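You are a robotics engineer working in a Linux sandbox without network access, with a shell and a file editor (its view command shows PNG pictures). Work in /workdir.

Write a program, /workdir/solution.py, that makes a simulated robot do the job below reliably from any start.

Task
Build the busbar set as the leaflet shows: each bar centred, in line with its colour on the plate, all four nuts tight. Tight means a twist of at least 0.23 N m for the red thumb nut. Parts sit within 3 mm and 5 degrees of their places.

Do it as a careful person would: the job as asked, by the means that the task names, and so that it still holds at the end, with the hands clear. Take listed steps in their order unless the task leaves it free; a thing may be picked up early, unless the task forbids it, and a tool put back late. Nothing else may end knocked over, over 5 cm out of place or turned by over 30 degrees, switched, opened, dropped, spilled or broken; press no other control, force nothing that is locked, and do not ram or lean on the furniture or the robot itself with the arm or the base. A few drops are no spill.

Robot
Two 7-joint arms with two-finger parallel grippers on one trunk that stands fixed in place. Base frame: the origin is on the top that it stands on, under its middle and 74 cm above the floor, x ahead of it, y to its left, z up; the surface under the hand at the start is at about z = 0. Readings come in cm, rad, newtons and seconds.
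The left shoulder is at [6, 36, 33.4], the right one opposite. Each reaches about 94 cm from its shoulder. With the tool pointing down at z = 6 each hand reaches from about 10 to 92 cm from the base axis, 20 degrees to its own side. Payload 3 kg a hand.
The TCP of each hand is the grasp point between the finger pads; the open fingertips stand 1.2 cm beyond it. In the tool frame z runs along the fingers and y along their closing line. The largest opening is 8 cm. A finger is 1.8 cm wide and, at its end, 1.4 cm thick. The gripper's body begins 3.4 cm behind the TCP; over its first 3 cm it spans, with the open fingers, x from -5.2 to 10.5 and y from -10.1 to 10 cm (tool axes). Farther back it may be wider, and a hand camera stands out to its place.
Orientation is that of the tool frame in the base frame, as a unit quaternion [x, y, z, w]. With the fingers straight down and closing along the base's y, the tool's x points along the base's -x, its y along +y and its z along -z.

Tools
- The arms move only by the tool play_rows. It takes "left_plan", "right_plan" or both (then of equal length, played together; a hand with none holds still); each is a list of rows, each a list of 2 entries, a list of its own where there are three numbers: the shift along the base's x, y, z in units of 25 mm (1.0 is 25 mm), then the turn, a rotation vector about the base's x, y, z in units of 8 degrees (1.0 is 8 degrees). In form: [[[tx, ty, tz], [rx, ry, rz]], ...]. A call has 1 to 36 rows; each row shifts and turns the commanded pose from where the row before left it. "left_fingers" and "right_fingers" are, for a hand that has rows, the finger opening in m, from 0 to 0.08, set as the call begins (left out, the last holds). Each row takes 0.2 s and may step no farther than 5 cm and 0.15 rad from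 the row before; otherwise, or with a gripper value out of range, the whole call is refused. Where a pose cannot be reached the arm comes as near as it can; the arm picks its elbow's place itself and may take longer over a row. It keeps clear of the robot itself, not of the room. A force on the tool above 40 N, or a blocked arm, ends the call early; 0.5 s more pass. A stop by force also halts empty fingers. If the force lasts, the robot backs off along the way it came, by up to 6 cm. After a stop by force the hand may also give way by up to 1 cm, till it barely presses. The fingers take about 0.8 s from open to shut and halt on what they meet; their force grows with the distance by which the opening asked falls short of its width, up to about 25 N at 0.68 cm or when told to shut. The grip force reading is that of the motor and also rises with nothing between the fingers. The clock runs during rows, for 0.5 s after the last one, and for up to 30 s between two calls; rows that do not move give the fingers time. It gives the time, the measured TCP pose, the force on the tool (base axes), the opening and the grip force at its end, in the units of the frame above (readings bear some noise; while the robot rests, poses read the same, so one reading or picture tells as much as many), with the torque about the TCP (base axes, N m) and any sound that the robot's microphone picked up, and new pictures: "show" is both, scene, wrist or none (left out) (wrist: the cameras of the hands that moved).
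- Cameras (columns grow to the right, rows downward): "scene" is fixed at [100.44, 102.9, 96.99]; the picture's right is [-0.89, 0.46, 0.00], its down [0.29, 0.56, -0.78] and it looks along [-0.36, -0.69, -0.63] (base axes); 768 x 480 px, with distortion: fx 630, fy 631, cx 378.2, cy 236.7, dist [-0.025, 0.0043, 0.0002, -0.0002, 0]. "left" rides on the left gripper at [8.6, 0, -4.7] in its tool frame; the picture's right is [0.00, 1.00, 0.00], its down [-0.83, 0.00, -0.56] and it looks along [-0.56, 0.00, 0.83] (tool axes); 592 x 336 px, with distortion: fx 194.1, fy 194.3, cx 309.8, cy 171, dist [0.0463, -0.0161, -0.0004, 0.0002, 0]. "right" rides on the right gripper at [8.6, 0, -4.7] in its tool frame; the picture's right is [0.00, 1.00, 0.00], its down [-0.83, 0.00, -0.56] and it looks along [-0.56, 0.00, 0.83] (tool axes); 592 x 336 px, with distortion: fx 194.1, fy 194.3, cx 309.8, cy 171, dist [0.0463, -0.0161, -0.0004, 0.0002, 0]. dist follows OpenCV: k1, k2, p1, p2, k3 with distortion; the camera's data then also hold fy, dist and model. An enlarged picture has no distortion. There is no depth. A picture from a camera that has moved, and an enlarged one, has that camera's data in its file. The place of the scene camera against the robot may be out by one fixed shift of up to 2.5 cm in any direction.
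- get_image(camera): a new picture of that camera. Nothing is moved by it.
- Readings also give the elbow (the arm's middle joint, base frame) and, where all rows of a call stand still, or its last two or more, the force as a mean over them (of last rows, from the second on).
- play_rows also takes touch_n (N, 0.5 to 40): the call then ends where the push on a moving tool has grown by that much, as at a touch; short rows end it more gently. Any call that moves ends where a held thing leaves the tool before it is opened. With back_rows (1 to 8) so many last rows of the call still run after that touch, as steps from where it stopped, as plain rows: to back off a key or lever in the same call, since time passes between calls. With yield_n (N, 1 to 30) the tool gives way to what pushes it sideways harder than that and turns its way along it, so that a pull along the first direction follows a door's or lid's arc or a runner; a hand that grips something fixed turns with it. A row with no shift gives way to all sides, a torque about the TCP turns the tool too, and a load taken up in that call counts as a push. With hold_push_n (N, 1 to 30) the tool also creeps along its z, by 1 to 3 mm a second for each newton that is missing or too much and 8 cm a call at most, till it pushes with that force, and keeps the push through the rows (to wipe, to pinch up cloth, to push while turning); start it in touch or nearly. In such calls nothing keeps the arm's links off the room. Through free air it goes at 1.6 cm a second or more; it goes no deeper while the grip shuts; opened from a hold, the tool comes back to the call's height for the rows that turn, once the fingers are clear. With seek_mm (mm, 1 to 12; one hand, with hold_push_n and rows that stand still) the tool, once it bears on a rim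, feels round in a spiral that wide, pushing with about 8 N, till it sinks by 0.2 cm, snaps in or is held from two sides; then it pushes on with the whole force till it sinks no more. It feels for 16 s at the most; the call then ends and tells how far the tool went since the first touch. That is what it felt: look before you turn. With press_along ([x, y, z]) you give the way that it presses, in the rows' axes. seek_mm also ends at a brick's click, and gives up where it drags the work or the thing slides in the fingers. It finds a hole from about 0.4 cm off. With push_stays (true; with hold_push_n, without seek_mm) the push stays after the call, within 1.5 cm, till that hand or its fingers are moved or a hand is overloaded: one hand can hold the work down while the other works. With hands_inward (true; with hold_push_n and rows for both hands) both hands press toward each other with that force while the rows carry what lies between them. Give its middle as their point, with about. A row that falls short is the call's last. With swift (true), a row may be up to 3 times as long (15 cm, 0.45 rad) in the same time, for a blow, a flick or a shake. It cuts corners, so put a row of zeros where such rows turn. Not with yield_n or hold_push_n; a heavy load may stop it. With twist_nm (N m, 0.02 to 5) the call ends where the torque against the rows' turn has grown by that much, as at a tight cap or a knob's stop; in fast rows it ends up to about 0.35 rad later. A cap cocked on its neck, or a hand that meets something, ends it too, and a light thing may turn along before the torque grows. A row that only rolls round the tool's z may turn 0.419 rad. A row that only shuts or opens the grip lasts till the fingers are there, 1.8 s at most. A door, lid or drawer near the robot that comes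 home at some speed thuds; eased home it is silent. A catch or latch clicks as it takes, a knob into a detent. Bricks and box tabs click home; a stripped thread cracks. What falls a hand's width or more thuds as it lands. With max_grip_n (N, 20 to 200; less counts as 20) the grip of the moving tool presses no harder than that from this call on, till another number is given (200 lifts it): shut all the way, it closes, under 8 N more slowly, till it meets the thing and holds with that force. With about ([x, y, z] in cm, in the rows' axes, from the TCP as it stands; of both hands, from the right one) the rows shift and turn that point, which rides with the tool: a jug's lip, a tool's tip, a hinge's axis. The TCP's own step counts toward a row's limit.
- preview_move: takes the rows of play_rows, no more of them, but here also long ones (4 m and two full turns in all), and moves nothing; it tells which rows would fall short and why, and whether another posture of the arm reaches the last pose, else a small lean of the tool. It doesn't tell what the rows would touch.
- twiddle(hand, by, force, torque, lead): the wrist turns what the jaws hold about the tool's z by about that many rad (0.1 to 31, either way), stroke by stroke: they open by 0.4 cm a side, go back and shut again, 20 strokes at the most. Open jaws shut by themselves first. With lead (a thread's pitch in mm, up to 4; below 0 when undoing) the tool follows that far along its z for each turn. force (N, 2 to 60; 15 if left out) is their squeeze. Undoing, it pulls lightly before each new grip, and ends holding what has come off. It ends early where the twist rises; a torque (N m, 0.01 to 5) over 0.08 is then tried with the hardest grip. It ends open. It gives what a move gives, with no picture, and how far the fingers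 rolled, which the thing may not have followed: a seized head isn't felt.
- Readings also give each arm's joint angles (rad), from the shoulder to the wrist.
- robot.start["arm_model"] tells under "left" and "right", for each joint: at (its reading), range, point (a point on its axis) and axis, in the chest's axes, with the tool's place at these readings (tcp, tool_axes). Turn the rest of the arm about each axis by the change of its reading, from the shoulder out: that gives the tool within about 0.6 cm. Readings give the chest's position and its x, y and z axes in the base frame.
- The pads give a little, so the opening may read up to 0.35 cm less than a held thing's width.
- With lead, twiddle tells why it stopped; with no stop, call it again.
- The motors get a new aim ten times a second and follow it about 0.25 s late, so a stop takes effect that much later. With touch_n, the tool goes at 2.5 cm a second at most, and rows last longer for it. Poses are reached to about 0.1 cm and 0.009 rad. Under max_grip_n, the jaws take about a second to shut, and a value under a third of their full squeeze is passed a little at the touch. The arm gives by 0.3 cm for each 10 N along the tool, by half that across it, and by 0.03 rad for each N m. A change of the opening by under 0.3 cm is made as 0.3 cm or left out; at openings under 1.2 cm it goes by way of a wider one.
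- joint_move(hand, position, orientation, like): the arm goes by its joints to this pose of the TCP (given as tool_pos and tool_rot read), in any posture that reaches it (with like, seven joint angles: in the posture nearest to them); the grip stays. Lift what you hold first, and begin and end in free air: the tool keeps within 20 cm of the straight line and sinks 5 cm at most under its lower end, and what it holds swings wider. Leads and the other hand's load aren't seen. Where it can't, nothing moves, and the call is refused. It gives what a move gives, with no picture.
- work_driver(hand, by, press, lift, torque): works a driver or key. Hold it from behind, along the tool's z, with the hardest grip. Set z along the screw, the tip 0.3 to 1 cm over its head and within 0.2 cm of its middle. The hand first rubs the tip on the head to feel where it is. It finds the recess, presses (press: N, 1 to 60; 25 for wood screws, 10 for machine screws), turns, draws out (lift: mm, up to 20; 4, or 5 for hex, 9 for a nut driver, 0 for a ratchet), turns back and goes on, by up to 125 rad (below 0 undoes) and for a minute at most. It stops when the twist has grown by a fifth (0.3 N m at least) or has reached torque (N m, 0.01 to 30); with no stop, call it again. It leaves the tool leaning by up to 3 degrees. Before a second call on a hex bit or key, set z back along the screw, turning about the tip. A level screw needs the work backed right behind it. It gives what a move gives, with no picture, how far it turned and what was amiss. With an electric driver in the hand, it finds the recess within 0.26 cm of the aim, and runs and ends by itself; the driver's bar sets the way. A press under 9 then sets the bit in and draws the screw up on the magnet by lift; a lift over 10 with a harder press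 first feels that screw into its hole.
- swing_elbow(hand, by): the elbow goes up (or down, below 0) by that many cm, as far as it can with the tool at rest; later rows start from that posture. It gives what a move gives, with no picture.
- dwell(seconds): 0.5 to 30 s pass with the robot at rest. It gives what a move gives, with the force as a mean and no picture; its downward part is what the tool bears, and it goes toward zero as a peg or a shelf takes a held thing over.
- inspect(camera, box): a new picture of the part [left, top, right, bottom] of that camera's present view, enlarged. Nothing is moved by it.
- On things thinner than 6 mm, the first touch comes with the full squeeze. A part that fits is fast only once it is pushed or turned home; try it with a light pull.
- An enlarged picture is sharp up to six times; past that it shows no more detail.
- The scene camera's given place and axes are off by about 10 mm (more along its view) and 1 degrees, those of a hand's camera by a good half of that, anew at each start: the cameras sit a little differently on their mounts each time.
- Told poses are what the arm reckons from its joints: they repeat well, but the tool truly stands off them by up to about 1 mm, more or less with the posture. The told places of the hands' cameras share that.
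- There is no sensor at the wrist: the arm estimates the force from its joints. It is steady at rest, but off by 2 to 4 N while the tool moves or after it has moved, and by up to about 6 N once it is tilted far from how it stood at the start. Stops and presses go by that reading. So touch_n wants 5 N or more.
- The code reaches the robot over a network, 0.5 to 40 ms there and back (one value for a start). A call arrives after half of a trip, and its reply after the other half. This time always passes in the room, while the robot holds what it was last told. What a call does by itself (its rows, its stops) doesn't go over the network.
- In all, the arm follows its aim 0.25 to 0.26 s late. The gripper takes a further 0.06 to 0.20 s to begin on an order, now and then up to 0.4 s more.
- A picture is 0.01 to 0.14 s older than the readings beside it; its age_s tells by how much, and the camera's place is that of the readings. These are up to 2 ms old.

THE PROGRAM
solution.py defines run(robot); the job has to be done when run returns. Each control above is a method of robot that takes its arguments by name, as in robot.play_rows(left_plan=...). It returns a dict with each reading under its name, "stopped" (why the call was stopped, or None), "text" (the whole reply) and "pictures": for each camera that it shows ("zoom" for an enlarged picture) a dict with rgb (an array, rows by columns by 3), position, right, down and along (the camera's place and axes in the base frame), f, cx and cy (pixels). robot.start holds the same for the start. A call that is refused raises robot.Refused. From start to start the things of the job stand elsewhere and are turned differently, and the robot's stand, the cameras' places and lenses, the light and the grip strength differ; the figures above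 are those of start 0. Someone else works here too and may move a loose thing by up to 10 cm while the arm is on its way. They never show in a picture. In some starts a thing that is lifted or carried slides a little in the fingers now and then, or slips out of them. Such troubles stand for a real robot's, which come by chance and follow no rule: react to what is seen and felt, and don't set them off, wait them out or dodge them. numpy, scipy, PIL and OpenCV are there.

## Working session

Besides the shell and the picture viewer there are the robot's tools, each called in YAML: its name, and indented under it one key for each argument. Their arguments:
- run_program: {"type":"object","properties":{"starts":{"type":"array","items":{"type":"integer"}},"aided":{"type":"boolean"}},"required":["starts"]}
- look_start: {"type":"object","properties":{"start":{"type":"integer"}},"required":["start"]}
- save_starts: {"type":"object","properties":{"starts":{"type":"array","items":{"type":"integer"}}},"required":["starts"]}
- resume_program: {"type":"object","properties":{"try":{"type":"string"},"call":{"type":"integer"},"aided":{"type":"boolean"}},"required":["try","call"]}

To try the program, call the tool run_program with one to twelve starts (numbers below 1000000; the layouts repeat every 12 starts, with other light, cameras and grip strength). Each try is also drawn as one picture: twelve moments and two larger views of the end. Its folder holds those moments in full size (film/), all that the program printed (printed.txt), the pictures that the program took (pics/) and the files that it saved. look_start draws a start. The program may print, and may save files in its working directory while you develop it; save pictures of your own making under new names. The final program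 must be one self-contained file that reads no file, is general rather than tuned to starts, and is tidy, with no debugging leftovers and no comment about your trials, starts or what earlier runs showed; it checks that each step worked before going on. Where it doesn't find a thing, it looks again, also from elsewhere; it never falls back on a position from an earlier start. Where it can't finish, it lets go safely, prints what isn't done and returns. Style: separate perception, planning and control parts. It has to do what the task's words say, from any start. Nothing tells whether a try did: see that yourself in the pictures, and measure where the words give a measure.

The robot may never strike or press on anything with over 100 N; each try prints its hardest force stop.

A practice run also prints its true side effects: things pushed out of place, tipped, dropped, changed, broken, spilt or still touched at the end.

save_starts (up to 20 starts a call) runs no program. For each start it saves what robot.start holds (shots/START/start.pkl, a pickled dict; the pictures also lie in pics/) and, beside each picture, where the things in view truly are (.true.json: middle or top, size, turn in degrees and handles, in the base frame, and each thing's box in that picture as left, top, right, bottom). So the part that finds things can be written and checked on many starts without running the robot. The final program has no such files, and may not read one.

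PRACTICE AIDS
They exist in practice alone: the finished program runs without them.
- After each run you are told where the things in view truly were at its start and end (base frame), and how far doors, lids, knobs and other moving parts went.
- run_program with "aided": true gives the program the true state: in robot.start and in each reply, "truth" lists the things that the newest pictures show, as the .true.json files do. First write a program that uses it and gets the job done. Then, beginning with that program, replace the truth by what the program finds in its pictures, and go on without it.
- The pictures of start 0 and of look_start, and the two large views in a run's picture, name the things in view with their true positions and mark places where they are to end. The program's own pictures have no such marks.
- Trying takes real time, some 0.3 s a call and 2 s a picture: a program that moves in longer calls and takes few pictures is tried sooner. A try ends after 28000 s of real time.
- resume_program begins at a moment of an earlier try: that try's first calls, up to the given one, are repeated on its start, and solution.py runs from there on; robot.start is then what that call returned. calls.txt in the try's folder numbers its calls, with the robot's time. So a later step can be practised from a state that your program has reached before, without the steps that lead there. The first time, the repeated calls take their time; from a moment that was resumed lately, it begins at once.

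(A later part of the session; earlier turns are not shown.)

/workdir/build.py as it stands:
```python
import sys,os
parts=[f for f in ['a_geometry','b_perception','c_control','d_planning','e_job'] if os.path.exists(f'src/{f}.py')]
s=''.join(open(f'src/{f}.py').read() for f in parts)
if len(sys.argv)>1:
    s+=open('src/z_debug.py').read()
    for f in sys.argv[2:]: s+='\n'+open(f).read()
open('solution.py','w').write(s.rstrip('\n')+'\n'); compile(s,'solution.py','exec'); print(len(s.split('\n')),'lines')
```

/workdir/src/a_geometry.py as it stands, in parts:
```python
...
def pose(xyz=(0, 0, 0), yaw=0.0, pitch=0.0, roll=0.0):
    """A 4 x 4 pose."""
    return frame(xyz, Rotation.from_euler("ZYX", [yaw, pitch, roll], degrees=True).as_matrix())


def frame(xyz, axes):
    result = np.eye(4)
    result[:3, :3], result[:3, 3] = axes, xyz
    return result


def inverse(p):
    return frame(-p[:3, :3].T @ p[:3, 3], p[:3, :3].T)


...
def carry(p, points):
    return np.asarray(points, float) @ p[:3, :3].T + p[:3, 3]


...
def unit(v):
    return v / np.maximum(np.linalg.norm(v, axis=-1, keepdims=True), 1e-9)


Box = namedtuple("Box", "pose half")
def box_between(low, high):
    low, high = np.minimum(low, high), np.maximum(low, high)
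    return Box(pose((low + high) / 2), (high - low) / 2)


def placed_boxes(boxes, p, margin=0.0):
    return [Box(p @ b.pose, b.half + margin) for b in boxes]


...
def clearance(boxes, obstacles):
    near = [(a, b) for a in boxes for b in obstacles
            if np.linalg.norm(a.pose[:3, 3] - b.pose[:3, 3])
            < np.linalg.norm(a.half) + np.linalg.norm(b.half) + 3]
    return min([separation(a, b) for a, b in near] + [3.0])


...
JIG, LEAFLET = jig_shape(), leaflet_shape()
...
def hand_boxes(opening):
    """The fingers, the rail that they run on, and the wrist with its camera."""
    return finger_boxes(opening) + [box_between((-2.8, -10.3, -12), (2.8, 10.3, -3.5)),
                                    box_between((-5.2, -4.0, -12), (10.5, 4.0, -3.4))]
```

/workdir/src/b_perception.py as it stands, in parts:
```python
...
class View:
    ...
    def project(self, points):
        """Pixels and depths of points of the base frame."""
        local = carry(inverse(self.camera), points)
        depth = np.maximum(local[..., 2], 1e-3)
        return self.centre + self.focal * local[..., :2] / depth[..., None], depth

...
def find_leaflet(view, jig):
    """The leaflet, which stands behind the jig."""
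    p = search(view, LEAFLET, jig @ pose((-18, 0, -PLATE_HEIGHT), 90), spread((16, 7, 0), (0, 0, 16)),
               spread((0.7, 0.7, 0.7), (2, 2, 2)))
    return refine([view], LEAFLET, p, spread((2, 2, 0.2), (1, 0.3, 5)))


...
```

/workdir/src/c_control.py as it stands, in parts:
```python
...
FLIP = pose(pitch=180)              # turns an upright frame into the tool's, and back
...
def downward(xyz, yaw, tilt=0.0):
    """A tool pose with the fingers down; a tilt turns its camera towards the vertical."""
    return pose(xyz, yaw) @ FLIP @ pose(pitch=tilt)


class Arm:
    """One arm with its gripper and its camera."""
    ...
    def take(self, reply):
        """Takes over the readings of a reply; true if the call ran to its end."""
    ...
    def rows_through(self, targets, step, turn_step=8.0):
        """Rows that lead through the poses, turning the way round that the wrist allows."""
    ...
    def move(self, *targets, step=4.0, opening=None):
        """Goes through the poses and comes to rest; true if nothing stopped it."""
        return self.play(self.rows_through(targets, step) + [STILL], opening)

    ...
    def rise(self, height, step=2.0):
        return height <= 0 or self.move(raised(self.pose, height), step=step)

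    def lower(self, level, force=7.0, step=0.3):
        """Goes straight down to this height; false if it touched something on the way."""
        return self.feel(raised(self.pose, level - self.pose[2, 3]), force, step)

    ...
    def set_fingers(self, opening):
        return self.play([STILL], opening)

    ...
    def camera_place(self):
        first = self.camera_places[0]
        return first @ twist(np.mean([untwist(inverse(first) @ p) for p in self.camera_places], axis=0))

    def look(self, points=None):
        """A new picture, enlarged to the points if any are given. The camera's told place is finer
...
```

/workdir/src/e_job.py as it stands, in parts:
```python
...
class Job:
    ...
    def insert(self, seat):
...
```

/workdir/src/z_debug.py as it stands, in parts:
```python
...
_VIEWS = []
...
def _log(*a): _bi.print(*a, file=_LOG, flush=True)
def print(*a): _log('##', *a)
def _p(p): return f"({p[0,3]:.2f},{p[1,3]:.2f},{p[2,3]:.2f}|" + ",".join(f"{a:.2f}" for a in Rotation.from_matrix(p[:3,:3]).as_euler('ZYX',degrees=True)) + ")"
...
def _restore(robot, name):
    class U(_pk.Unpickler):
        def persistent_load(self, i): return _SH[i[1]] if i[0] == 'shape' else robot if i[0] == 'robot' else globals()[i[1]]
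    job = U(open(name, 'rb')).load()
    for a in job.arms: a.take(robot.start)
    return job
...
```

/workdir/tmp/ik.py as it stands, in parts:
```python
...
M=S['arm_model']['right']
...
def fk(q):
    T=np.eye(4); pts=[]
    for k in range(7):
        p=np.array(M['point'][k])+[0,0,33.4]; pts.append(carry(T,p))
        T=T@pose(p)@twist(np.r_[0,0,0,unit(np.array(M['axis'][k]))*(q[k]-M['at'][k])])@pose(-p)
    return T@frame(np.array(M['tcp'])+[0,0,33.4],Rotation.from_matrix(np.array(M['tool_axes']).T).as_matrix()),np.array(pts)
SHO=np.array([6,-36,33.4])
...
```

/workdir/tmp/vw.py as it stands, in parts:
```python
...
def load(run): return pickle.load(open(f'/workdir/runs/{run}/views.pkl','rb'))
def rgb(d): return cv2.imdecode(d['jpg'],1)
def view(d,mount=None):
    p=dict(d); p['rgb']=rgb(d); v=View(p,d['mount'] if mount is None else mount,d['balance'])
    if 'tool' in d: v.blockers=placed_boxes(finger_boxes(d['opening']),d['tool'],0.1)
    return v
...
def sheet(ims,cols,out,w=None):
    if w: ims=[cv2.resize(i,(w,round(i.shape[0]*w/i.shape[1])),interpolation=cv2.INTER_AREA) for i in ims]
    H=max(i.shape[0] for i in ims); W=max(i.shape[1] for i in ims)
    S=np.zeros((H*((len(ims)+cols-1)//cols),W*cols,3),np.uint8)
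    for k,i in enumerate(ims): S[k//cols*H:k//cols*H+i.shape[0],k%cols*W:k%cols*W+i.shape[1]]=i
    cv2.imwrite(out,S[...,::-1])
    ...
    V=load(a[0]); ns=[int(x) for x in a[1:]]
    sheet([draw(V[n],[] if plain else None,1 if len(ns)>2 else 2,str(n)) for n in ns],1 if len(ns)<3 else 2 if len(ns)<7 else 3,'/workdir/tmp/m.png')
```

```bash
cd /workdir/tmp && cat > ik3.py <<'E'
from ik import *
P0=np.array(M['point']); A0=np.array(M['axis'])
UP=np.linalg.norm(P0[3]-P0[0]); FO=np.linalg.norm(P0[4]-P0[3]); BEND=np.arccos(unit(P0[4]-P0[3])@A0[4]); print(UP,FO,np.degrees(BEND))
def nat(T):
    z=T[:3,2]; o=T[:3,3]-20.7*z-SHO; W=o-8.8*unit(o*[1,1,0])
    for _ in range(40):
        d=np.linalg.norm(W); dd=np.clip(d,20,71)
        pitch=np.arcsin(W[2]/d)-np.arccos((dd*dd+FO*FO-UP*UP)/(2*dd*FO))-BEND
        f=unit(W*[1,1,0])*np.cos(pitch)+Z*np.sin(pitch)
        W=.5*W+.5*(o-8.8*unit(f-(f@z)*z))
    return np.linalg.norm(W),np.degrees(pitch),W
LF=pickle.load(open('leaf.pkl','rb'))
if __name__=='__main__':
 print(nat(fk(M['at'])[0]),np.linalg.norm(P0[4]-P0[0]),np.degrees(np.arcsin(A0[4][2])))
 for r in (34,32,30,28,26): print(r,[nat(downward((6+r,-36,z),0))[:2] for z in (5.5,16)])
 for s,(x,y,yaw) in {2:(22.6,-48.6,111),10:(25.3,-34.1,66),9:(28.2,-36.9,63),6:(30,-37.5,82)}.items():
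  lf=find_leaflet(view(load(f'008_start{s}')[5]),LF[s][0]).pose
  for yw in (yaw,yaw-180):
    o=[]
    for tilt in (0,15,25,35,45,60):
        T=pose((x,y,.8),yw)@downward((5.3,0,4.7),0,tilt); d,p,W=nat(T)
        hb=placed_boxes(hand_boxes(2)+[box_between((-5,-5,-25),(5,5,-10))],T)
        col=clearance(hb,[Box(pose((6,-36,20),a),np.array([7,2.9,20])) for a in (0,45,90,135)])
        o.append(f"t{tilt}: d{d:.1f} L{clearance(hb,placed_boxes(LEAFLET.bulk,lf)):.1f} C{col:.1f}")
    print(s,yw,' | '.join(o))
E
python3 ik3.py
```

```text
32.65998315982419 39.27920314874018 12.123577167523427
(np.float64(46.49979316049417), np.float64(-31.119537921915708), array([41.08,  9.76, 19.48])) 46.49548472701409 -31.13123170909215
34 [(np.float64(26.208395601409865), np.float64(-83.67381256596397)), (np.float64(25.415152960389594), np.float64(-60.46751140147382))]
32 [(np.float64(24.291562321102365), np.float64(-85.39581852815864)), (np.float64(23.433522995913354), np.float64(-60.182100072852975))]
30 [(np.float64(22.389283150650446), np.float64(-87.12096373958603)), (np.float64(21.45530237493753), np.float64(-59.521777378735365))]
28 [(np.float64(20.505608988762074), np.float64(-88.85687481303837)), (np.float64(19.481529714065065), np.float64(-58.4768653013175))]
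26 [(np.float64(19.17114116285031), np.float64(-89.66829359848245)), (np.float64(17.513708916160503), np.float64(-57.36847562133395))]
2 111 t0: d20.8 L3.0 C2.0 | t15: d18.9 L3.0 C-1.0 | t25: d16.5 L3.0 C-2.3 | t35: d14.9 L3.0 C-3.8 | t45: d14.8 L1.5 C-4.8 | t60: d17.1 L-1.2 C-4.8
2 -69 t0: d19.3 L3.0 C3.0 | t15: d22.9 L3.0 C3.0 | t25: d26.4 L3.0 C3.0 | t35: d30.1 L3.0 C3.0 | t45: d33.8 L3.0 C3.0 | t60: d39.3 L3.0 C3.0
10 66 t0: d24.8 L0.8 C3.0 | t15: d19.9 L-1.1 C3.0 | t25: d22.6 L-2.0 C3.0 | t35: d25.8 L-2.6 C3.0 | t45: d29.1 L-3.2 C3.0 | t60: d34.2 L-3.8 C3.0
10 -114 t0: d21.6 L3.0 C-0.4 | t15: d17.7 L3.0 C-1.0 | t25: d17.0 L3.0 C-1.0 | t35: d17.4 L3.0 C-1.0 | t45: d18.8 L3.0 C-1.0 | t60: d22.3 L3.0 C-1.0
9 63 t0: d18.7 L1.1 C3.0 | t15: d22.0 L0.3 C3.0 | t25: d24.6 L-0.1 C3.0 | t35: d27.5 L-0.5 C3.0 | t45: d30.7 L-0.8 C3.0 | t60: d35.5 L-1.4 C3.0
9 -117 t0: d19.1 L3.0 C2.3 | t15: d19.5 L3.0 C2.3 | t25: d19.3 L3.0 C2.3 | t35: d19.9 L3.0 C2.3 | t45: d21.4 L3.0 C2.3 | t60: d24.7 L3.0 C2.3
6 82 t0: d18.8 L3.0 C3.0 | t15: d22.1 L3.0 C3.0 | t25: d23.7 L3.0 C3.0 | t35: d25.9 L3.0 C3.0 | t45: d28.4 L3.0 C3.0 | t60: d32.6 L1.6 C3.0
6 -98 t0: d26.5 L3.0 C3.0 | t15: d21.5 L3.0 C3.0 | t25: d22.7 L3.0 C3.0 | t35: d24.4 L3.0 C3.0 | t45: d26.6 L3.0 C3.0 | t60: d30.5 L3.0 C3.0
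```

```bash
cd /workdir && cat > exp.py <<'E'
def _main(robot):
    a=Arm(robot,'right')
    def rep(t): _log('EXP',t,'at',_p(a.pose@FLIP),'elbow',a.reply['right_elbow'],a.reply['right_joint angles'],[l for l in a.reply['text'].split('\n') if 'reach' in l or 'leant' in l])
    a.set_fingers(1.6)
    for x,y,yaw in [(30,-37.5,82),(28.2,-36.9,63),(25.3,-34.1,66),(22.6,-48.6,111),(22.6,-48.6,-69),(22.6+1.5,-48.6-3.8,-69)]:
        d=unit(np.array([x-6,y+36])); out=np.array([6,-36])+34*d
        a.move(downward((*out,16),yaw)); rep('out')
        a.move(downward((*out,7),yaw)); rep('low')
        rows=a.rows_through([downward((x,y,7),yaw),downward((x,y,5.5),yaw)],1.0)
        r=robot.preview_move(right_plan=rows); _log('EXP PREVIEW',{k:v for k,v in r.items() if k!='pictures'})
        if 'short' in r['text'] and 'no row' not in r['text'].lower() and 'none' not in r['text'].lower(): continue
        a.move(downward((x,y,7),yaw),step=1.0); rep('in')
        a.lower(5.5); rep('down'); a.rise(1.5); rep('up')
        a.move(downward((*out,7),yaw),step=1.0); rep('back')
        a.move(downward((*out,16),yaw))
E
python3 build.py debug exp.py
```

```text
1278 lines
```

run_program:
  starts: [0]
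  aided: true

```text
start 0: the program ran to its end; ended at 38 s after 24 calls; force stops 0; side effects: none; picture: runs/013_start0/film.png
truly, at the start (base frame, cm): brown support middle [66.0, 6.5, 1.3], turned -172.0 degrees; grey clamp middle [36.9, 29.3, 1.0], turned -170.0 degrees; brown support middle [60.3, 7.3, 1.3], turned -173.0 degrees; grey clamp middle [27.7, 34.9, 1.0], turned 180.0 degrees; red busbar middle [61.7, -29.3, 1.8], turned 107.0 degrees; yellow busbar middle [69.7, -26.8, 1.8], turned 107.0 degrees; blue busbar middle [57.7, -30.6, 1.8], turned 107.0 degrees; black busbar middle [65.7, -28.1, 1.8], turned 107.0 degrees; phase barrier middle [53.7, -31.8, 3.1], turned 107.0 degrees; phase barrier middle [49.7, -33.1, 3.1], turned 107.0 degrees; phase barrier middle [45.7, -34.3, 3.1], turned 107.0 degrees; clear shroud middle [50.9, 35.0, 1.2], turned 87.0 degrees; red thumb nut middle [66.2, -6.5, 0.8], turned 95.0 degrees; red thumb nut middle [60.6, -5.4, 0.8], turned 100.0 degrees; red thumb nut middle [63.3, 19.8, 0.8], turned 95.0 degrees; red thumb nut middle [55.2, 20.4, 0.8], turned 100.0 degrees
truly, at the end (base frame, cm): brown support middle [66.0, 6.5, 1.3], turned -172.0 degrees; grey clamp middle [36.9, 29.3, 1.0], turned -170.0 degrees; brown support middle [60.3, 7.3, 1.3], turned -173.0 degrees; grey clamp middle [27.7, 34.9, 1.0], turned 180.0 degrees; red busbar middle [61.7, -29.3, 1.8], turned 107.0 degrees; yellow busbar middle [69.7, -26.8, 1.8], turned 107.0 degrees; blue busbar middle [57.7, -30.6, 1.8], turned 107.0 degrees; black busbar middle [65.7, -28.1, 1.8], turned 107.0 degrees; phase barrier middle [53.7, -31.8, 3.1], turned 107.0 degrees; phase barrier middle [49.7, -33.1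, 3.1], turned 107.0 degrees; phase barrier middle [45.7, -34.3, 3.1], turned 107.0 degrees; clear shroud middle [50.9, 35.0, 1.2], turned 87.0 degrees; red thumb nut middle [66.2, -6.5, 0.8], turned 95.0 degrees; red thumb nut middle [60.6, -5.4, 0.8], turned 100.0 degrees; red thumb nut middle [63.3, 19.8, 0.8], turned 95.0 degrees; red thumb nut middle [55.2, 20.4, 0.8], turned 100.0 degrees
 real 25
```

```bash
cd /workdir && d=$(ls -td runs/* | head -1); echo $d; grep -E "EXP|Error|STOP" $d/log.txt | sed 's/  */ /g' | cut -c1-600
```

```text
runs/013_start0
EXP out at (39.91,-38.05,15.96|82.13,-0.01,-0.16) elbow [5.01, -38.02, 66.0] [0.131, -0.288, -0.223, 2.909, -0.127, 0.517, -1.407] []
EXP low at (39.95,-38.20,7.11|82.13,-0.09,-0.08) elbow [16.7, -35.8, 64.29] [0.187, 0.079, -0.222, 2.897, 0.11, 0.168, -1.576] []
EXP PREVIEW {'stopped': None, 'text': 'right hand would fall short: row 10 (row 10: joint 4 at its end (1 is at the shoulder); short by 0.3 cm and 0.0 rad; another posture of the arm reaches the last pose)', 'right hand would fall short': 'row 10 (row 10: joint 4 at its end (1 is at the shoulder); short by 0.3 cm and 0.0 rad; another posture of the arm reaches the last pose)', 'truth': [{'name': 'brown support', 'centre': [66.0, 6.5, 1.3], 'size': [2.8, 17.6, 2.6], 'yaw': -172.0, 'tilt': 0, 'foot_top_z': [0.0, 2.6]}, {'name': 'grey clamp', 'centre': [36.9, 29.3, 1.0], 'size': [2.8, 17.6, 2.0],
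EXP out at (39.97,-37.42,15.94|62.67,0.02,0.41) elbow [5.09, -38.0, 66.0] [0.148, -0.284, -0.222, 2.904, -0.115, 0.525, -1.056] []
EXP low at (39.98,-37.32,7.00|63.18,0.00,0.00) elbow [16.81, -35.6, 64.2] [0.201, 0.084, -0.209, 2.896, 0.105, 0.166, -1.216] []
EXP PREVIEW {'stopped': None, 'text': 'right hand would fall short: row 10, 11, 12 (row 10: joint 4 at its end (1 is at the shoulder); short by 0.3 cm and 0.0 rad; another posture of the arm reaches the last pose)', 'right hand would fall short': 'row 10, 11, 12 (row 10: joint 4 at its end (1 is at the shoulder); short by 0.3 cm and 0.0 rad; another posture of the arm reaches the last pose)', 'truth': [{'name': 'brown support', 'centre': [66.0, 6.5, 1.3], 'size': [2.8, 17.6, 2.6], 'yaw': -172.0, 'tilt': 0, 'foot_top_z': [0.0, 2.6]}, {'name': 'grey clamp', 'centre': [36.9, 29.3, 1.0], 'size': [
EXP out at (39.79,-32.66,15.98|65.76,0.09,-0.35) elbow [5.21, -37.7, 66.01] [0.246, -0.288, -0.173, 2.913, -0.112, 0.511, -0.97] []
EXP low at (39.90,-32.67,7.03|66.33,0.13,0.22) elbow [16.6, -34.31, 64.19] [0.291, 0.082, -0.173, 2.892, 0.08, 0.175, -1.115] []
EXP PREVIEW {'stopped': None, 'text': 'right hand would fall short: row 11, 12, 13, 14, 15 (row 11: joint 4 at its end (1 is at the shoulder); short by 0.9 cm and 0.0 rad; another posture of the arm reaches the last pose)', 'right hand would fall short': 'row 11, 12, 13, 14, 15 (row 11: joint 4 at its end (1 is at the shoulder); short by 0.9 cm and 0.0 rad; another posture of the arm reaches the last pose)', 'truth': [{'name': 'brown support', 'centre': [66.0, 6.5, 1.3], 'size': [2.8, 17.6, 2.6], 'yaw': -172.0, 'tilt': 0, 'foot_top_z': [0.0, 2.6]}, {'name': 'grey clamp', 'centre': [36.9, 29.3,
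EXP out at (32.97,-56.63,15.98|110.78,-0.22,-0.12) elbow [1.19, -40.7, 65.41] [-0.089, -0.34, -0.661, 2.897, -0.391, 0.552, -2.316] []
EXP low at (33.14,-56.47,6.99|111.19,-0.09,0.06) elbow [16.5, -39.9, 64.1] [0.112, 0.112, -0.654, 2.883, 0.386, 0.183, -2.861] []
EXP PREVIEW {'stopped': None, 'text': 'right hand would fall short: row 11, 12, 13, 14 (row 11: joint 4 at its end (1 is at the shoulder); short by 0.8 cm and 0.0 rad; another posture of the arm reaches the last pose)', 'right hand would fall short': 'row 11, 12, 13, 14 (row 11: joint 4 at its end (1 is at the shoulder); short by 0.8 cm and 0.0 rad; another posture of the arm reaches the last pose)', 'truth': [{'name': 'brown support', 'centre': [66.0, 6.5, 1.3], 'size': [2.8, 17.6, 2.6], 'yaw': -172.0, 'tilt': 0, 'foot_top_z': [0.0, 2.6]}, {'name': 'grey clamp', 'centre': [36.9, 29.3, 1.0], '
EXP out at (33.16,-56.58,16.00|-69.22,0.09,-0.07) elbow [2.89, -38.61, 65.82] [-0.286, -0.302, -0.422, 2.902, -0.241, 0.529, 0.726] []
EXP low at (33.07,-56.57,7.02|-69.06,0.09,-0.06) elbow [15.62, -41.1, 64.17] [-0.182, 0.089, -0.408, 2.892, 0.218, 0.171, 0.401] []
EXP PREVIEW {'stopped': None, 'text': 'right hand would fall short: row 11, 12, 13, 14 (row 11: joint 4 at its end (1 is at the shoulder); short by 0.9 cm and 0.0 rad; another posture of the arm reaches the last pose)', 'right hand would fall short': 'row 11, 12, 13, 14 (row 11: joint 4 at its end (1 is at the shoulder); short by 0.9 cm and 0.0 rad; another posture of the arm reaches the last pose)', 'truth': [{'name': 'brown support', 'centre': [66.0, 6.5, 1.3], 'size': [2.8, 17.6, 2.6], 'yaw': -172.0, 'tilt': 0, 'foot_top_z': [0.0, 2.6]}, {'name': 'grey clamp', 'centre': [36.9, 29.3, 1.0], '
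EXP out at (31.14,-58.87,15.97|-68.65,0.00,0.00) elbow [2.01, -39.0, 65.69] [-0.295, -0.314, -0.517, 2.901, -0.302, 0.536, 0.672] []
EXP low at (31.20,-58.83,7.05|-69.06,-0.06,0.32) elbow [15.5, -41.51, 64.2] [-0.159, 0.094, -0.499, 2.89, 0.295, 0.169, 0.26] []
EXP PREVIEW {'stopped': None, 'text': 'every row is in reach', 'every row is in reach': '', 'truth': [{'name': 'brown support', 'centre': [66.0, 6.5, 1.3], 'size': [2.8, 17.6, 2.6], 'yaw': -172.0, 'tilt': 0, 'foot_top_z': [0.0, 2.6]}, {'name': 'grey clamp', 'centre': [36.9, 29.3, 1.0], 'size': [2.8, 17.6, 2.0], 'yaw': -170.0, 'tilt': 0, 'foot_top_z': [0.0, 2.0]}, {'name': 'brown support', 'centre': [60.3, 7.3, 1.3], 'size': [2.8, 17.6, 2.6], 'yaw': -173.0, 'tilt': 0, 'foot_top_z': [0.0, 2.6]}, {'name': 'grey clamp', 'centre': [27.7, 34.9, 1.0], 'size': [2.8, 17.6, 2.0], 'yaw': 180.0, 'tilt': 0
EXP in at (24.10,-52.38,6.99|-69.22,-0.07,-0.09) elbow [19.9, -16.8, 55.89] [1.3, 0.752, -1.457, 3.033, 1.566, 0.744, -0.475] []
EXP down at (24.15,-52.35,5.49|-69.32,0.03,-0.16) elbow [21.72, -17.5, 55.3] [1.204, 0.749, -1.346, 3.005, 1.648, 0.728, -0.529] []
EXP up at (24.12,-52.35,6.98|-69.22,0.03,-0.16) elbow [19.9, -16.5, 55.6] [1.3, 0.763, -1.456, 3.033, 1.569, 0.756, -0.473] []
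EXP back at (31.15,-58.84,6.96|-68.65,0.03,-0.16) elbow [26.9, -20.9, 53.4] [0.942, 0.826, -1.34, 2.761, 1.435, 0.806, -0.473] []
```

```bash
cd /workdir && cat > exp.py <<'E'
def _main(robot):
    a=Arm(robot,'right')
    def rep(t): _log('EXP',t,'t',a.reply['time'],_p(a.pose@FLIP),'elbow',a.reply['right_elbow'],a.reply['right_joint angles'],[l for l in a.reply['text'].split('\n') if 'reach' in l or 'leant' in l or 'went' in l])
    def pv(*t):
        r=robot.preview_move(right_plan=a.rows_through(t,1.0)); _log('EXP PREVIEW',r['text']); return 'every row' in r['text']
    a.set_fingers(1.6)
    for mode in ('swing','joint'):
      for x,y,yaw in [(30,-37.5,82),(25.3,-34.1,66),(22.6,-48.6,111)]:
        d=unit(np.array([x-6,y+36])); out=np.array([6,-36])+36*d
        a.move(downward((*out,20),yaw)); rep('out '+mode)
        if mode=='swing':
            a.move(downward((*out,7),yaw)); a.take(robot.swing_elbow(hand='right',by=-14)); rep('swung')
        else:
            q=a.reply['right_joint angles']; az=np.arctan2(d[1],d[0])
            a.take(robot.joint_move(hand='right',position=a.reply['right_tool_pos'],orientation=a.reply['right_tool_rot'],like=[az-1.8,.8,1.4,2.7,-1.2,.9,q[6]+1])); rep('jointed')
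            a.move(downward((*out,7),yaw)); rep('low')
        if pv(downward((x,y,7),yaw),downward((x,y,5.5),yaw)):
            a.move(downward((x,y,7),yaw),step=1.0); rep('in')
            a.lower(5.5); rep('down'); a.rise(1.5)
            a.move(downward((*out,7),yaw),step=1.0); rep('back')
        a.move(downward((*out,16),yaw)); rep('high')
        a.take(robot.swing_elbow(hand='right',by=25)); rep('raised')
E
python3 build.py debug exp.py
```

```text
1285 lines
```

run_program:
  starts: [0]
  aided: true

```text
start 0: the program ran to its end; ended at 62 s after 37 calls; force stops 0; side effects: none; picture: runs/014_start0/film.png
truly, at the start (base frame, cm): brown support middle [66.0, 6.5, 1.3], turned -172.0 degrees; grey clamp middle [36.9, 29.3, 1.0], turned -170.0 degrees; brown support middle [60.3, 7.3, 1.3], turned -173.0 degrees; grey clamp middle [27.7, 34.9, 1.0], turned 180.0 degrees; red busbar middle [61.7, -29.3, 1.8], turned 107.0 degrees; yellow busbar middle [69.7, -26.8, 1.8], turned 107.0 degrees; blue busbar middle [57.7, -30.6, 1.8], turned 107.0 degrees; black busbar middle [65.7, -28.1, 1.8], turned 107.0 degrees; phase barrier middle [53.7, -31.8, 3.1], turned 107.0 degrees; phase barrier middle [49.7, -33.1, 3.1], turned 107.0 degrees; phase barrier middle [45.7, -34.3, 3.1], turned 107.0 degrees; clear shroud middle [50.9, 35.0, 1.2], turned 87.0 degrees; red thumb nut middle [66.2, -6.5, 0.8], turned 95.0 degrees; red thumb nut middle [60.6, -5.4, 0.8], turned 100.0 degrees; red thumb nut middle [63.3, 19.8, 0.8], turned 95.0 degrees; red thumb nut middle [55.2, 20.4, 0.8], turned 100.0 degrees
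truly, at the end (base frame, cm): brown support middle [66.0, 6.5, 1.3], turned -172.0 degrees; grey clamp middle [36.9, 29.3, 1.0], turned -170.0 degrees; brown support middle [60.3, 7.3, 1.3], turned -173.0 degrees; grey clamp middle [27.7, 34.9, 1.0], turned 180.0 degrees; red busbar middle [61.7, -29.3, 1.8], turned 107.0 degrees; yellow busbar middle [69.7, -26.8, 1.8], turned 107.0 degrees; blue busbar middle [57.7, -30.6, 1.8], turned 107.0 degrees; black busbar middle [65.7, -28.1, 1.8], turned 107.0 degrees; phase barrier middle [53.7, -31.8, 3.1], turned 107.0 degrees; phase barrier middle [49.7, -33.1, 3.1], turned 107.0 degrees; phase barrier middle [45.7, -34.3, 3.1], turned 107.0 degrees; clear shroud middle [50.9, 35.0, 1.2], turned 87.0 degrees; red thumb nut middle [66.2, -6.5, 0.8], turned 95.0 degrees; red thumb nut middle [60.6, -5.4, 0.8], turned 100.0 degrees; red thumb nut middle [63.3, 19.8, 0.8], turned 95.0 degrees; red thumb nut middle [55.2, 20.4, 0.8], turned 100.0 degrees
 real 39
```

```bash
cd /workdir && d=$(ls -td runs/* | head -1); echo $d; grep -E "EXP|Error|STOP|REF" $d/log.txt | sed 's/  */ /g' | cut -c1-300
```

```text
runs/014_start0
EXP out swing t 4.5 (41.92,-38.23,20.02|82.46,0.10,0.24) elbow [3.01, -38.22, 65.8] [0.136, -0.351, -0.218, 2.82, -0.12, 0.672, -1.412] []
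EXP swung t 9.0 (41.97,-38.28,7.02|81.81,-0.35,-0.30) elbow [13.59, -9.2, 50.4] [1.587, 0.944, -1.34, 2.702, 1.475, 0.916, -2.438] []
EXP PREVIEW right hand would fall short: row 12 (row 12: joint 4 at its end (1 is at the shoulder); short by 0.4 cm and 0.0 rad; another posture of the arm reaches the last pose)
EXP high t 10.6 (41.85,-38.20,15.99|81.89,0.24,-0.10) elbow [7.61, -9.3, 52.1] [1.819, 0.976, -1.714, 2.745, 1.192, 1.077, -2.302] []
EXP raised t 12.7 (41.84,-38.24,15.96|81.89,0.24,-0.10) elbow [7.3, -30.81, 65.6] [2.499, 0.269, -2.491, 2.843, 0.312, 0.536, -1.709] ['right hand out of reach, approached as far as the arm can: row 1']
EXP out swing t 14.0 (41.87,-32.48,20.00|66.01,0.00,0.00) elbow [2.1, -24.61, 63.81] [2.454, 0.49, -2.271, 2.796, 0.552, 0.757, -1.452] []
EXP swung t 17.9 (41.84,-32.46,7.02|66.01,0.16,-0.03) elbow [14.5, -62.79, 50.0] [1.587, -0.96, -1.799, 2.698, -1.471, 0.93, -0.113] []
EXP PREVIEW right hand would fall short: row 8, 9, 10, 11, 12, 13, 14, 15, 16, 17, 18, 19 (row 8: the arm would meet the robot's body; short by 1.0 cm and 0.0 rad; another posture of the arm reaches the last pose)
EXP high t 19.6 (41.80,-32.49,16.00|66.01,-0.16,0.03) elbow [8.58, -62.6, 52.22] [1.36, -0.972, -1.429, 2.744, -1.189, 1.073, -0.244] []
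EXP raised t 21.6 (41.82,-32.44,16.03|66.01,-0.22,0.13) elbow [7.62, -41.71, 65.48] [0.726, -0.278, -0.703, 2.838, -0.34, 0.545, -0.815] ['right hand out of reach, approached as far as the arm can: row 1']
EXP out swing t 24.0 (34.67,-57.89,19.98|110.78,-0.25,0.04) elbow [-6.43, -48.19, 61.0] [0.34, -0.639, -1.091, 2.768, -0.761, 0.869, -2.035] []
EXP swung t 27.5 (34.67,-57.66,6.97|111.09,0.35,-0.10) elbow [-7.4, -61.99, 47.89] [0.817, -1.038, -1.787, 2.702, -1.518, 1.0, -1.637] []
EXP PREVIEW right hand would fall short: row 8, 9, 10, 11, 12, 13, 14, 15, 16, 17, 18 (row 8: the arm would meet the robot's body; short by 0.7 cm and 0.0 rad; another posture of the arm reaches the last pose)
EXP high t 29.0 (34.70,-57.79,16.00|111.09,-0.09,0.06) elbow [-10.81, -58.52, 50.1] [0.632, -1.049, -1.44, 2.735, -1.232, 1.148, -1.754] []
EXP raised t 31.1 (34.72,-57.81,16.00|111.09,-0.09,0.06) elbow [3.32, -41.38, 65.5] [-0.012, -0.278, -0.712, 2.834, -0.353, 0.55, -2.34] ['right hand out of reach, approached as far as the arm can: row 1']
EXP out joint t 33.3 (41.95,-38.18,19.99|82.13,0.24,-0.10) elbow [2.9, -38.58, 65.78] [0.166, -0.354, -0.25, 2.824, -0.145, 0.665, -1.389] []
EXP jointed t 38.6 (41.98,-38.21,20.00|82.46,0.16,-0.01) elbow [3.62, -66.6, 44.7] [-1.911, 1.269, 1.812, 2.707, -1.23, 1.4, -0.635] []
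EXP low t 40.4 (41.90,-38.23,6.99|81.81,-0.16,0.01) elbow [7.4, -67.51, 41.8] [-1.787, 1.251, 1.377, 2.698, -1.604, 1.199, -0.541] []
EXP PREVIEW right hand would fall short: row 8, 9, 10, 11, 12, 13, 14 (row 8: the arm would meet the robot's body; short by 0.9 cm and 0.0 rad; another posture of the arm reaches the last pose)
EXP high t 42.0 (41.93,-38.28,16.01|81.81,0.41,0.05) elbow [4.39, -66.7, 44.41] [-1.892, 1.244, 1.686, 2.724, -1.335, 1.325, -0.606] []
EXP raised t 44.5 (41.93,-38.24,15.99|81.81,0.32,-0.02) elbow [6.8, -40.4, 65.81] [-2.707, 0.253, 2.588, 2.841, -0.272, 0.534, -1.295] ['right hand out of reach, approached as far as the arm can: row 1']
EXP out joint t 45.8 (41.83,-32.45,20.02|66.01,-0.25,-0.03) elbow [3.8, -43.19, 65.21] [-2.519, 0.401, 2.557, 2.815, -0.337, 0.691, -0.812] []
EXP jointed t 47.6 (41.88,-32.45,20.04|66.01,-0.19,-0.12) elbow [6.1, -59.71, 55.8] [-1.902, 0.869, 1.904, 2.744, -0.984, 1.045, -0.346] []
EXP low t 49.3 (41.78,-32.47,6.98|66.01,-0.06,0.10) elbow [16.08, -57.3, 56.0] [-1.47, 0.702, 1.283, 2.712, -1.33, 0.689, -0.159] []
EXP PREVIEW right hand would fall short: row 8, 9, 10, 11, 12, 13, 14, 15, 16, 17, 18, 19 (row 8: the arm would meet the robot's body; short by 0.6 cm and 0.0 rad; another posture of the arm reaches the last pose)
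EXP high t 50.9 (41.76,-32.51,16.03|65.92,-0.06,0.10) elbow [8.43, -58.3, 57.21] [-1.834, 0.771, 1.765, 2.763, -1.051, 0.906, -0.325] []
EXP raised t 52.8 (41.79,-32.46,16.00|66.01,-0.06,0.10) elbow [7.5, -40.6, 65.68] [-2.517, 0.258, 2.553, 2.841, -0.278, 0.536, -0.859] ['right hand out of reach, approached as far as the arm can: row 1']
EXP out joint t 55.1 (34.68,-57.76,19.94|111.10,-0.22,-0.12) elbow [-9.7, -53.0, 56.49] [-2.66, 0.845, 1.913, 2.745, -0.962, 1.028, -1.897] []
EXP jointed t 56.6 (34.67,-57.76,19.91|111.03,-0.26,-0.38) elbow [-13.19, -60.4, 43.7] [-2.499, 1.3, 1.803, 2.709, -1.243, 1.415, -1.721] []
EXP low t 58.4 (34.69,-57.76,7.03|111.10,0.06,0.09) elbow [-10.58, -63.12, 40.9] [-2.377, 1.283, 1.382, 2.697, -1.614, 1.232, -1.639] []
EXP PREVIEW right hand would fall short: row 9, 10, 11, 12, 13, 14, 15, 16, 17, 18 (row 9: the arm would meet the robot's body; short by 1.0 cm and 0.0 rad; another posture of the arm reaches the last pose)
EXP high t 60.0 (34.67,-57.77,16.01|111.10,0.06,0.09) elbow [-12.59, -60.99, 43.28] [-2.477, 1.281, 1.682, 2.724, -1.351, 1.351, -1.698] []
EXP raised t 61.9 (34.68,-57.75,15.97|111.10,0.06,0.09) elbow [0.1, -45.29, 64.1] [-2.85, 0.391, 2.077, 2.815, -0.618, 0.616, -2.152] ['right hand out of reach, approached as far as the arm can: row 1']
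```

```bash
cd /workdir
cat > exp.py <<'E'
def _main(robot):
    job=_restore(robot,'/workdir/runs/012_start0/state32.pkl'); L,a=job.arms
    def aim(eye,target):
        z=unit(np.array(target,float)-eye); x=unit(np.cross(z,Z)); c=frame(eye,np.c_[x,np.cross(z,x),z]); return c@inverse(L.camera_place())
    a.move(downward((52,-18,22),0),opening=1.6)
    L.move(downward((52,8,22),-90,-35))
    for yaw in (0,90,180):
        a.move(downward((52,-18,22),yaw)); a.look()
        L.look([(40,-18,20),(64,-18,40)]); _VIEWS[-1]['other']=a.pose.copy()
E
python3 build.py debug exp.py
```

```text
1272 lines
```

run_program:
  starts: [0]
  aided: true

```text
start 0: the program ran to its end; ended at 13 s after 11 calls; force stops 0; side effects: none; picture: runs/015_start0/film.png
truly, at the start (base frame, cm): brown support middle [66.0, 6.5, 1.3], turned -172.0 degrees; grey clamp middle [36.9, 29.3, 1.0], turned -170.0 degrees; brown support middle [60.3, 7.3, 1.3], turned -173.0 degrees; grey clamp middle [27.7, 34.9, 1.0], turned 180.0 degrees; red busbar middle [61.7, -29.3, 1.8], turned 107.0 degrees; yellow busbar middle [69.7, -26.8, 1.8], turned 107.0 degrees; blue busbar middle [57.7, -30.6, 1.8], turned 107.0 degrees; black busbar middle [65.7, -28.1, 1.8], turned 107.0 degrees; phase barrier middle [53.7, -31.8, 3.1], turned 107.0 degrees; phase barrier middle [49.7, -33.1, 3.1], turned 107.0 degrees; phase barrier middle [45.7, -34.3, 3.1], turned 107.0 degrees; clear shroud middle [50.9, 35.0, 1.2], turned 87.0 degrees; red thumb nut middle [66.2, -6.5, 0.8], turned 95.0 degrees; red thumb nut middle [60.6, -5.4, 0.8], turned 100.0 degrees; red thumb nut middle [63.3, 19.8, 0.8], turned 95.0 degrees; red thumb nut middle [55.2, 20.4, 0.8], turned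 100.0 degrees
truly, at the end (base frame, cm): brown support middle [66.0, 6.5, 1.3], turned -172.0 degrees; grey clamp middle [36.9, 29.3, 1.0], turned -170.0 degrees; brown support middle [60.3, 7.3, 1.3], turned -173.0 degrees; grey clamp middle [27.7, 34.9, 1.0], turned 180.0 degrees; red busbar middle [61.7, -29.3, 1.8], turned 107.0 degrees; yellow busbar middle [69.7, -26.8, 1.8], turned 107.0 degrees; blue busbar middle [57.7, -30.6, 1.8], turned 107.0 degrees; black busbar middle [65.7, -28.1, 1.8], turned 107.0 degrees; phase barrier middle [53.7, -31.8, 3.1], turned 107.0 degrees; phase barrier middle [49.7, -33.1, 3.1], turned 107.0 degrees; phase barrier middle [45.7, -34.3, 3.1], turned 107.0 degrees; clear shroud middle [50.9, 35.0, 1.2], turned 87.0 degrees; red thumb nut middle [66.2, -6.5, 0.8], turned 95.0 degrees; red thumb nut middle [60.6, -5.4, 0.8], turned 100.0 degrees; red thumb nut middle [63.3, 19.8, 0.8], turned 95.0 degrees; red thumb nut middle [55.2, 20.4, 0.8], turned 100.0 degrees
 real 11
```

```bash
cd /workdir && d=$(ls -td runs/* | head -1); python3 - $d <<'E'
import sys; sys.path.insert(0,'/workdir/tmp')
from vw import *
V=load(sys.argv[1][5:]); ims=[]
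for k,d in enumerate([d for d in V if 'other' in d]):
    v=view(d); im=cv2.resize(rgb(d),None,fx=1.5,fy=1.5,interpolation=cv2.INTER_CUBIC)
    for a in range(-12,13,2):
        for z in range(0,-22,-2):
            u=v.project(carry(d['other'],(a,0,z) if k==0 else (0,a,z)))[0]*1.5
            cv2.circle(im,tuple(int(x) for x in u),2,(255,0,0),-1)
            if z==0 or a==12: cv2.putText(im,str(a if z==0 else z),(int(u[0]),int(u[1])+14),0,.45,(255,0,0))
    ims.append(im)
sheet(ims,2,'/workdir/tmp/m.png')
E
```

```text
(no output)
```

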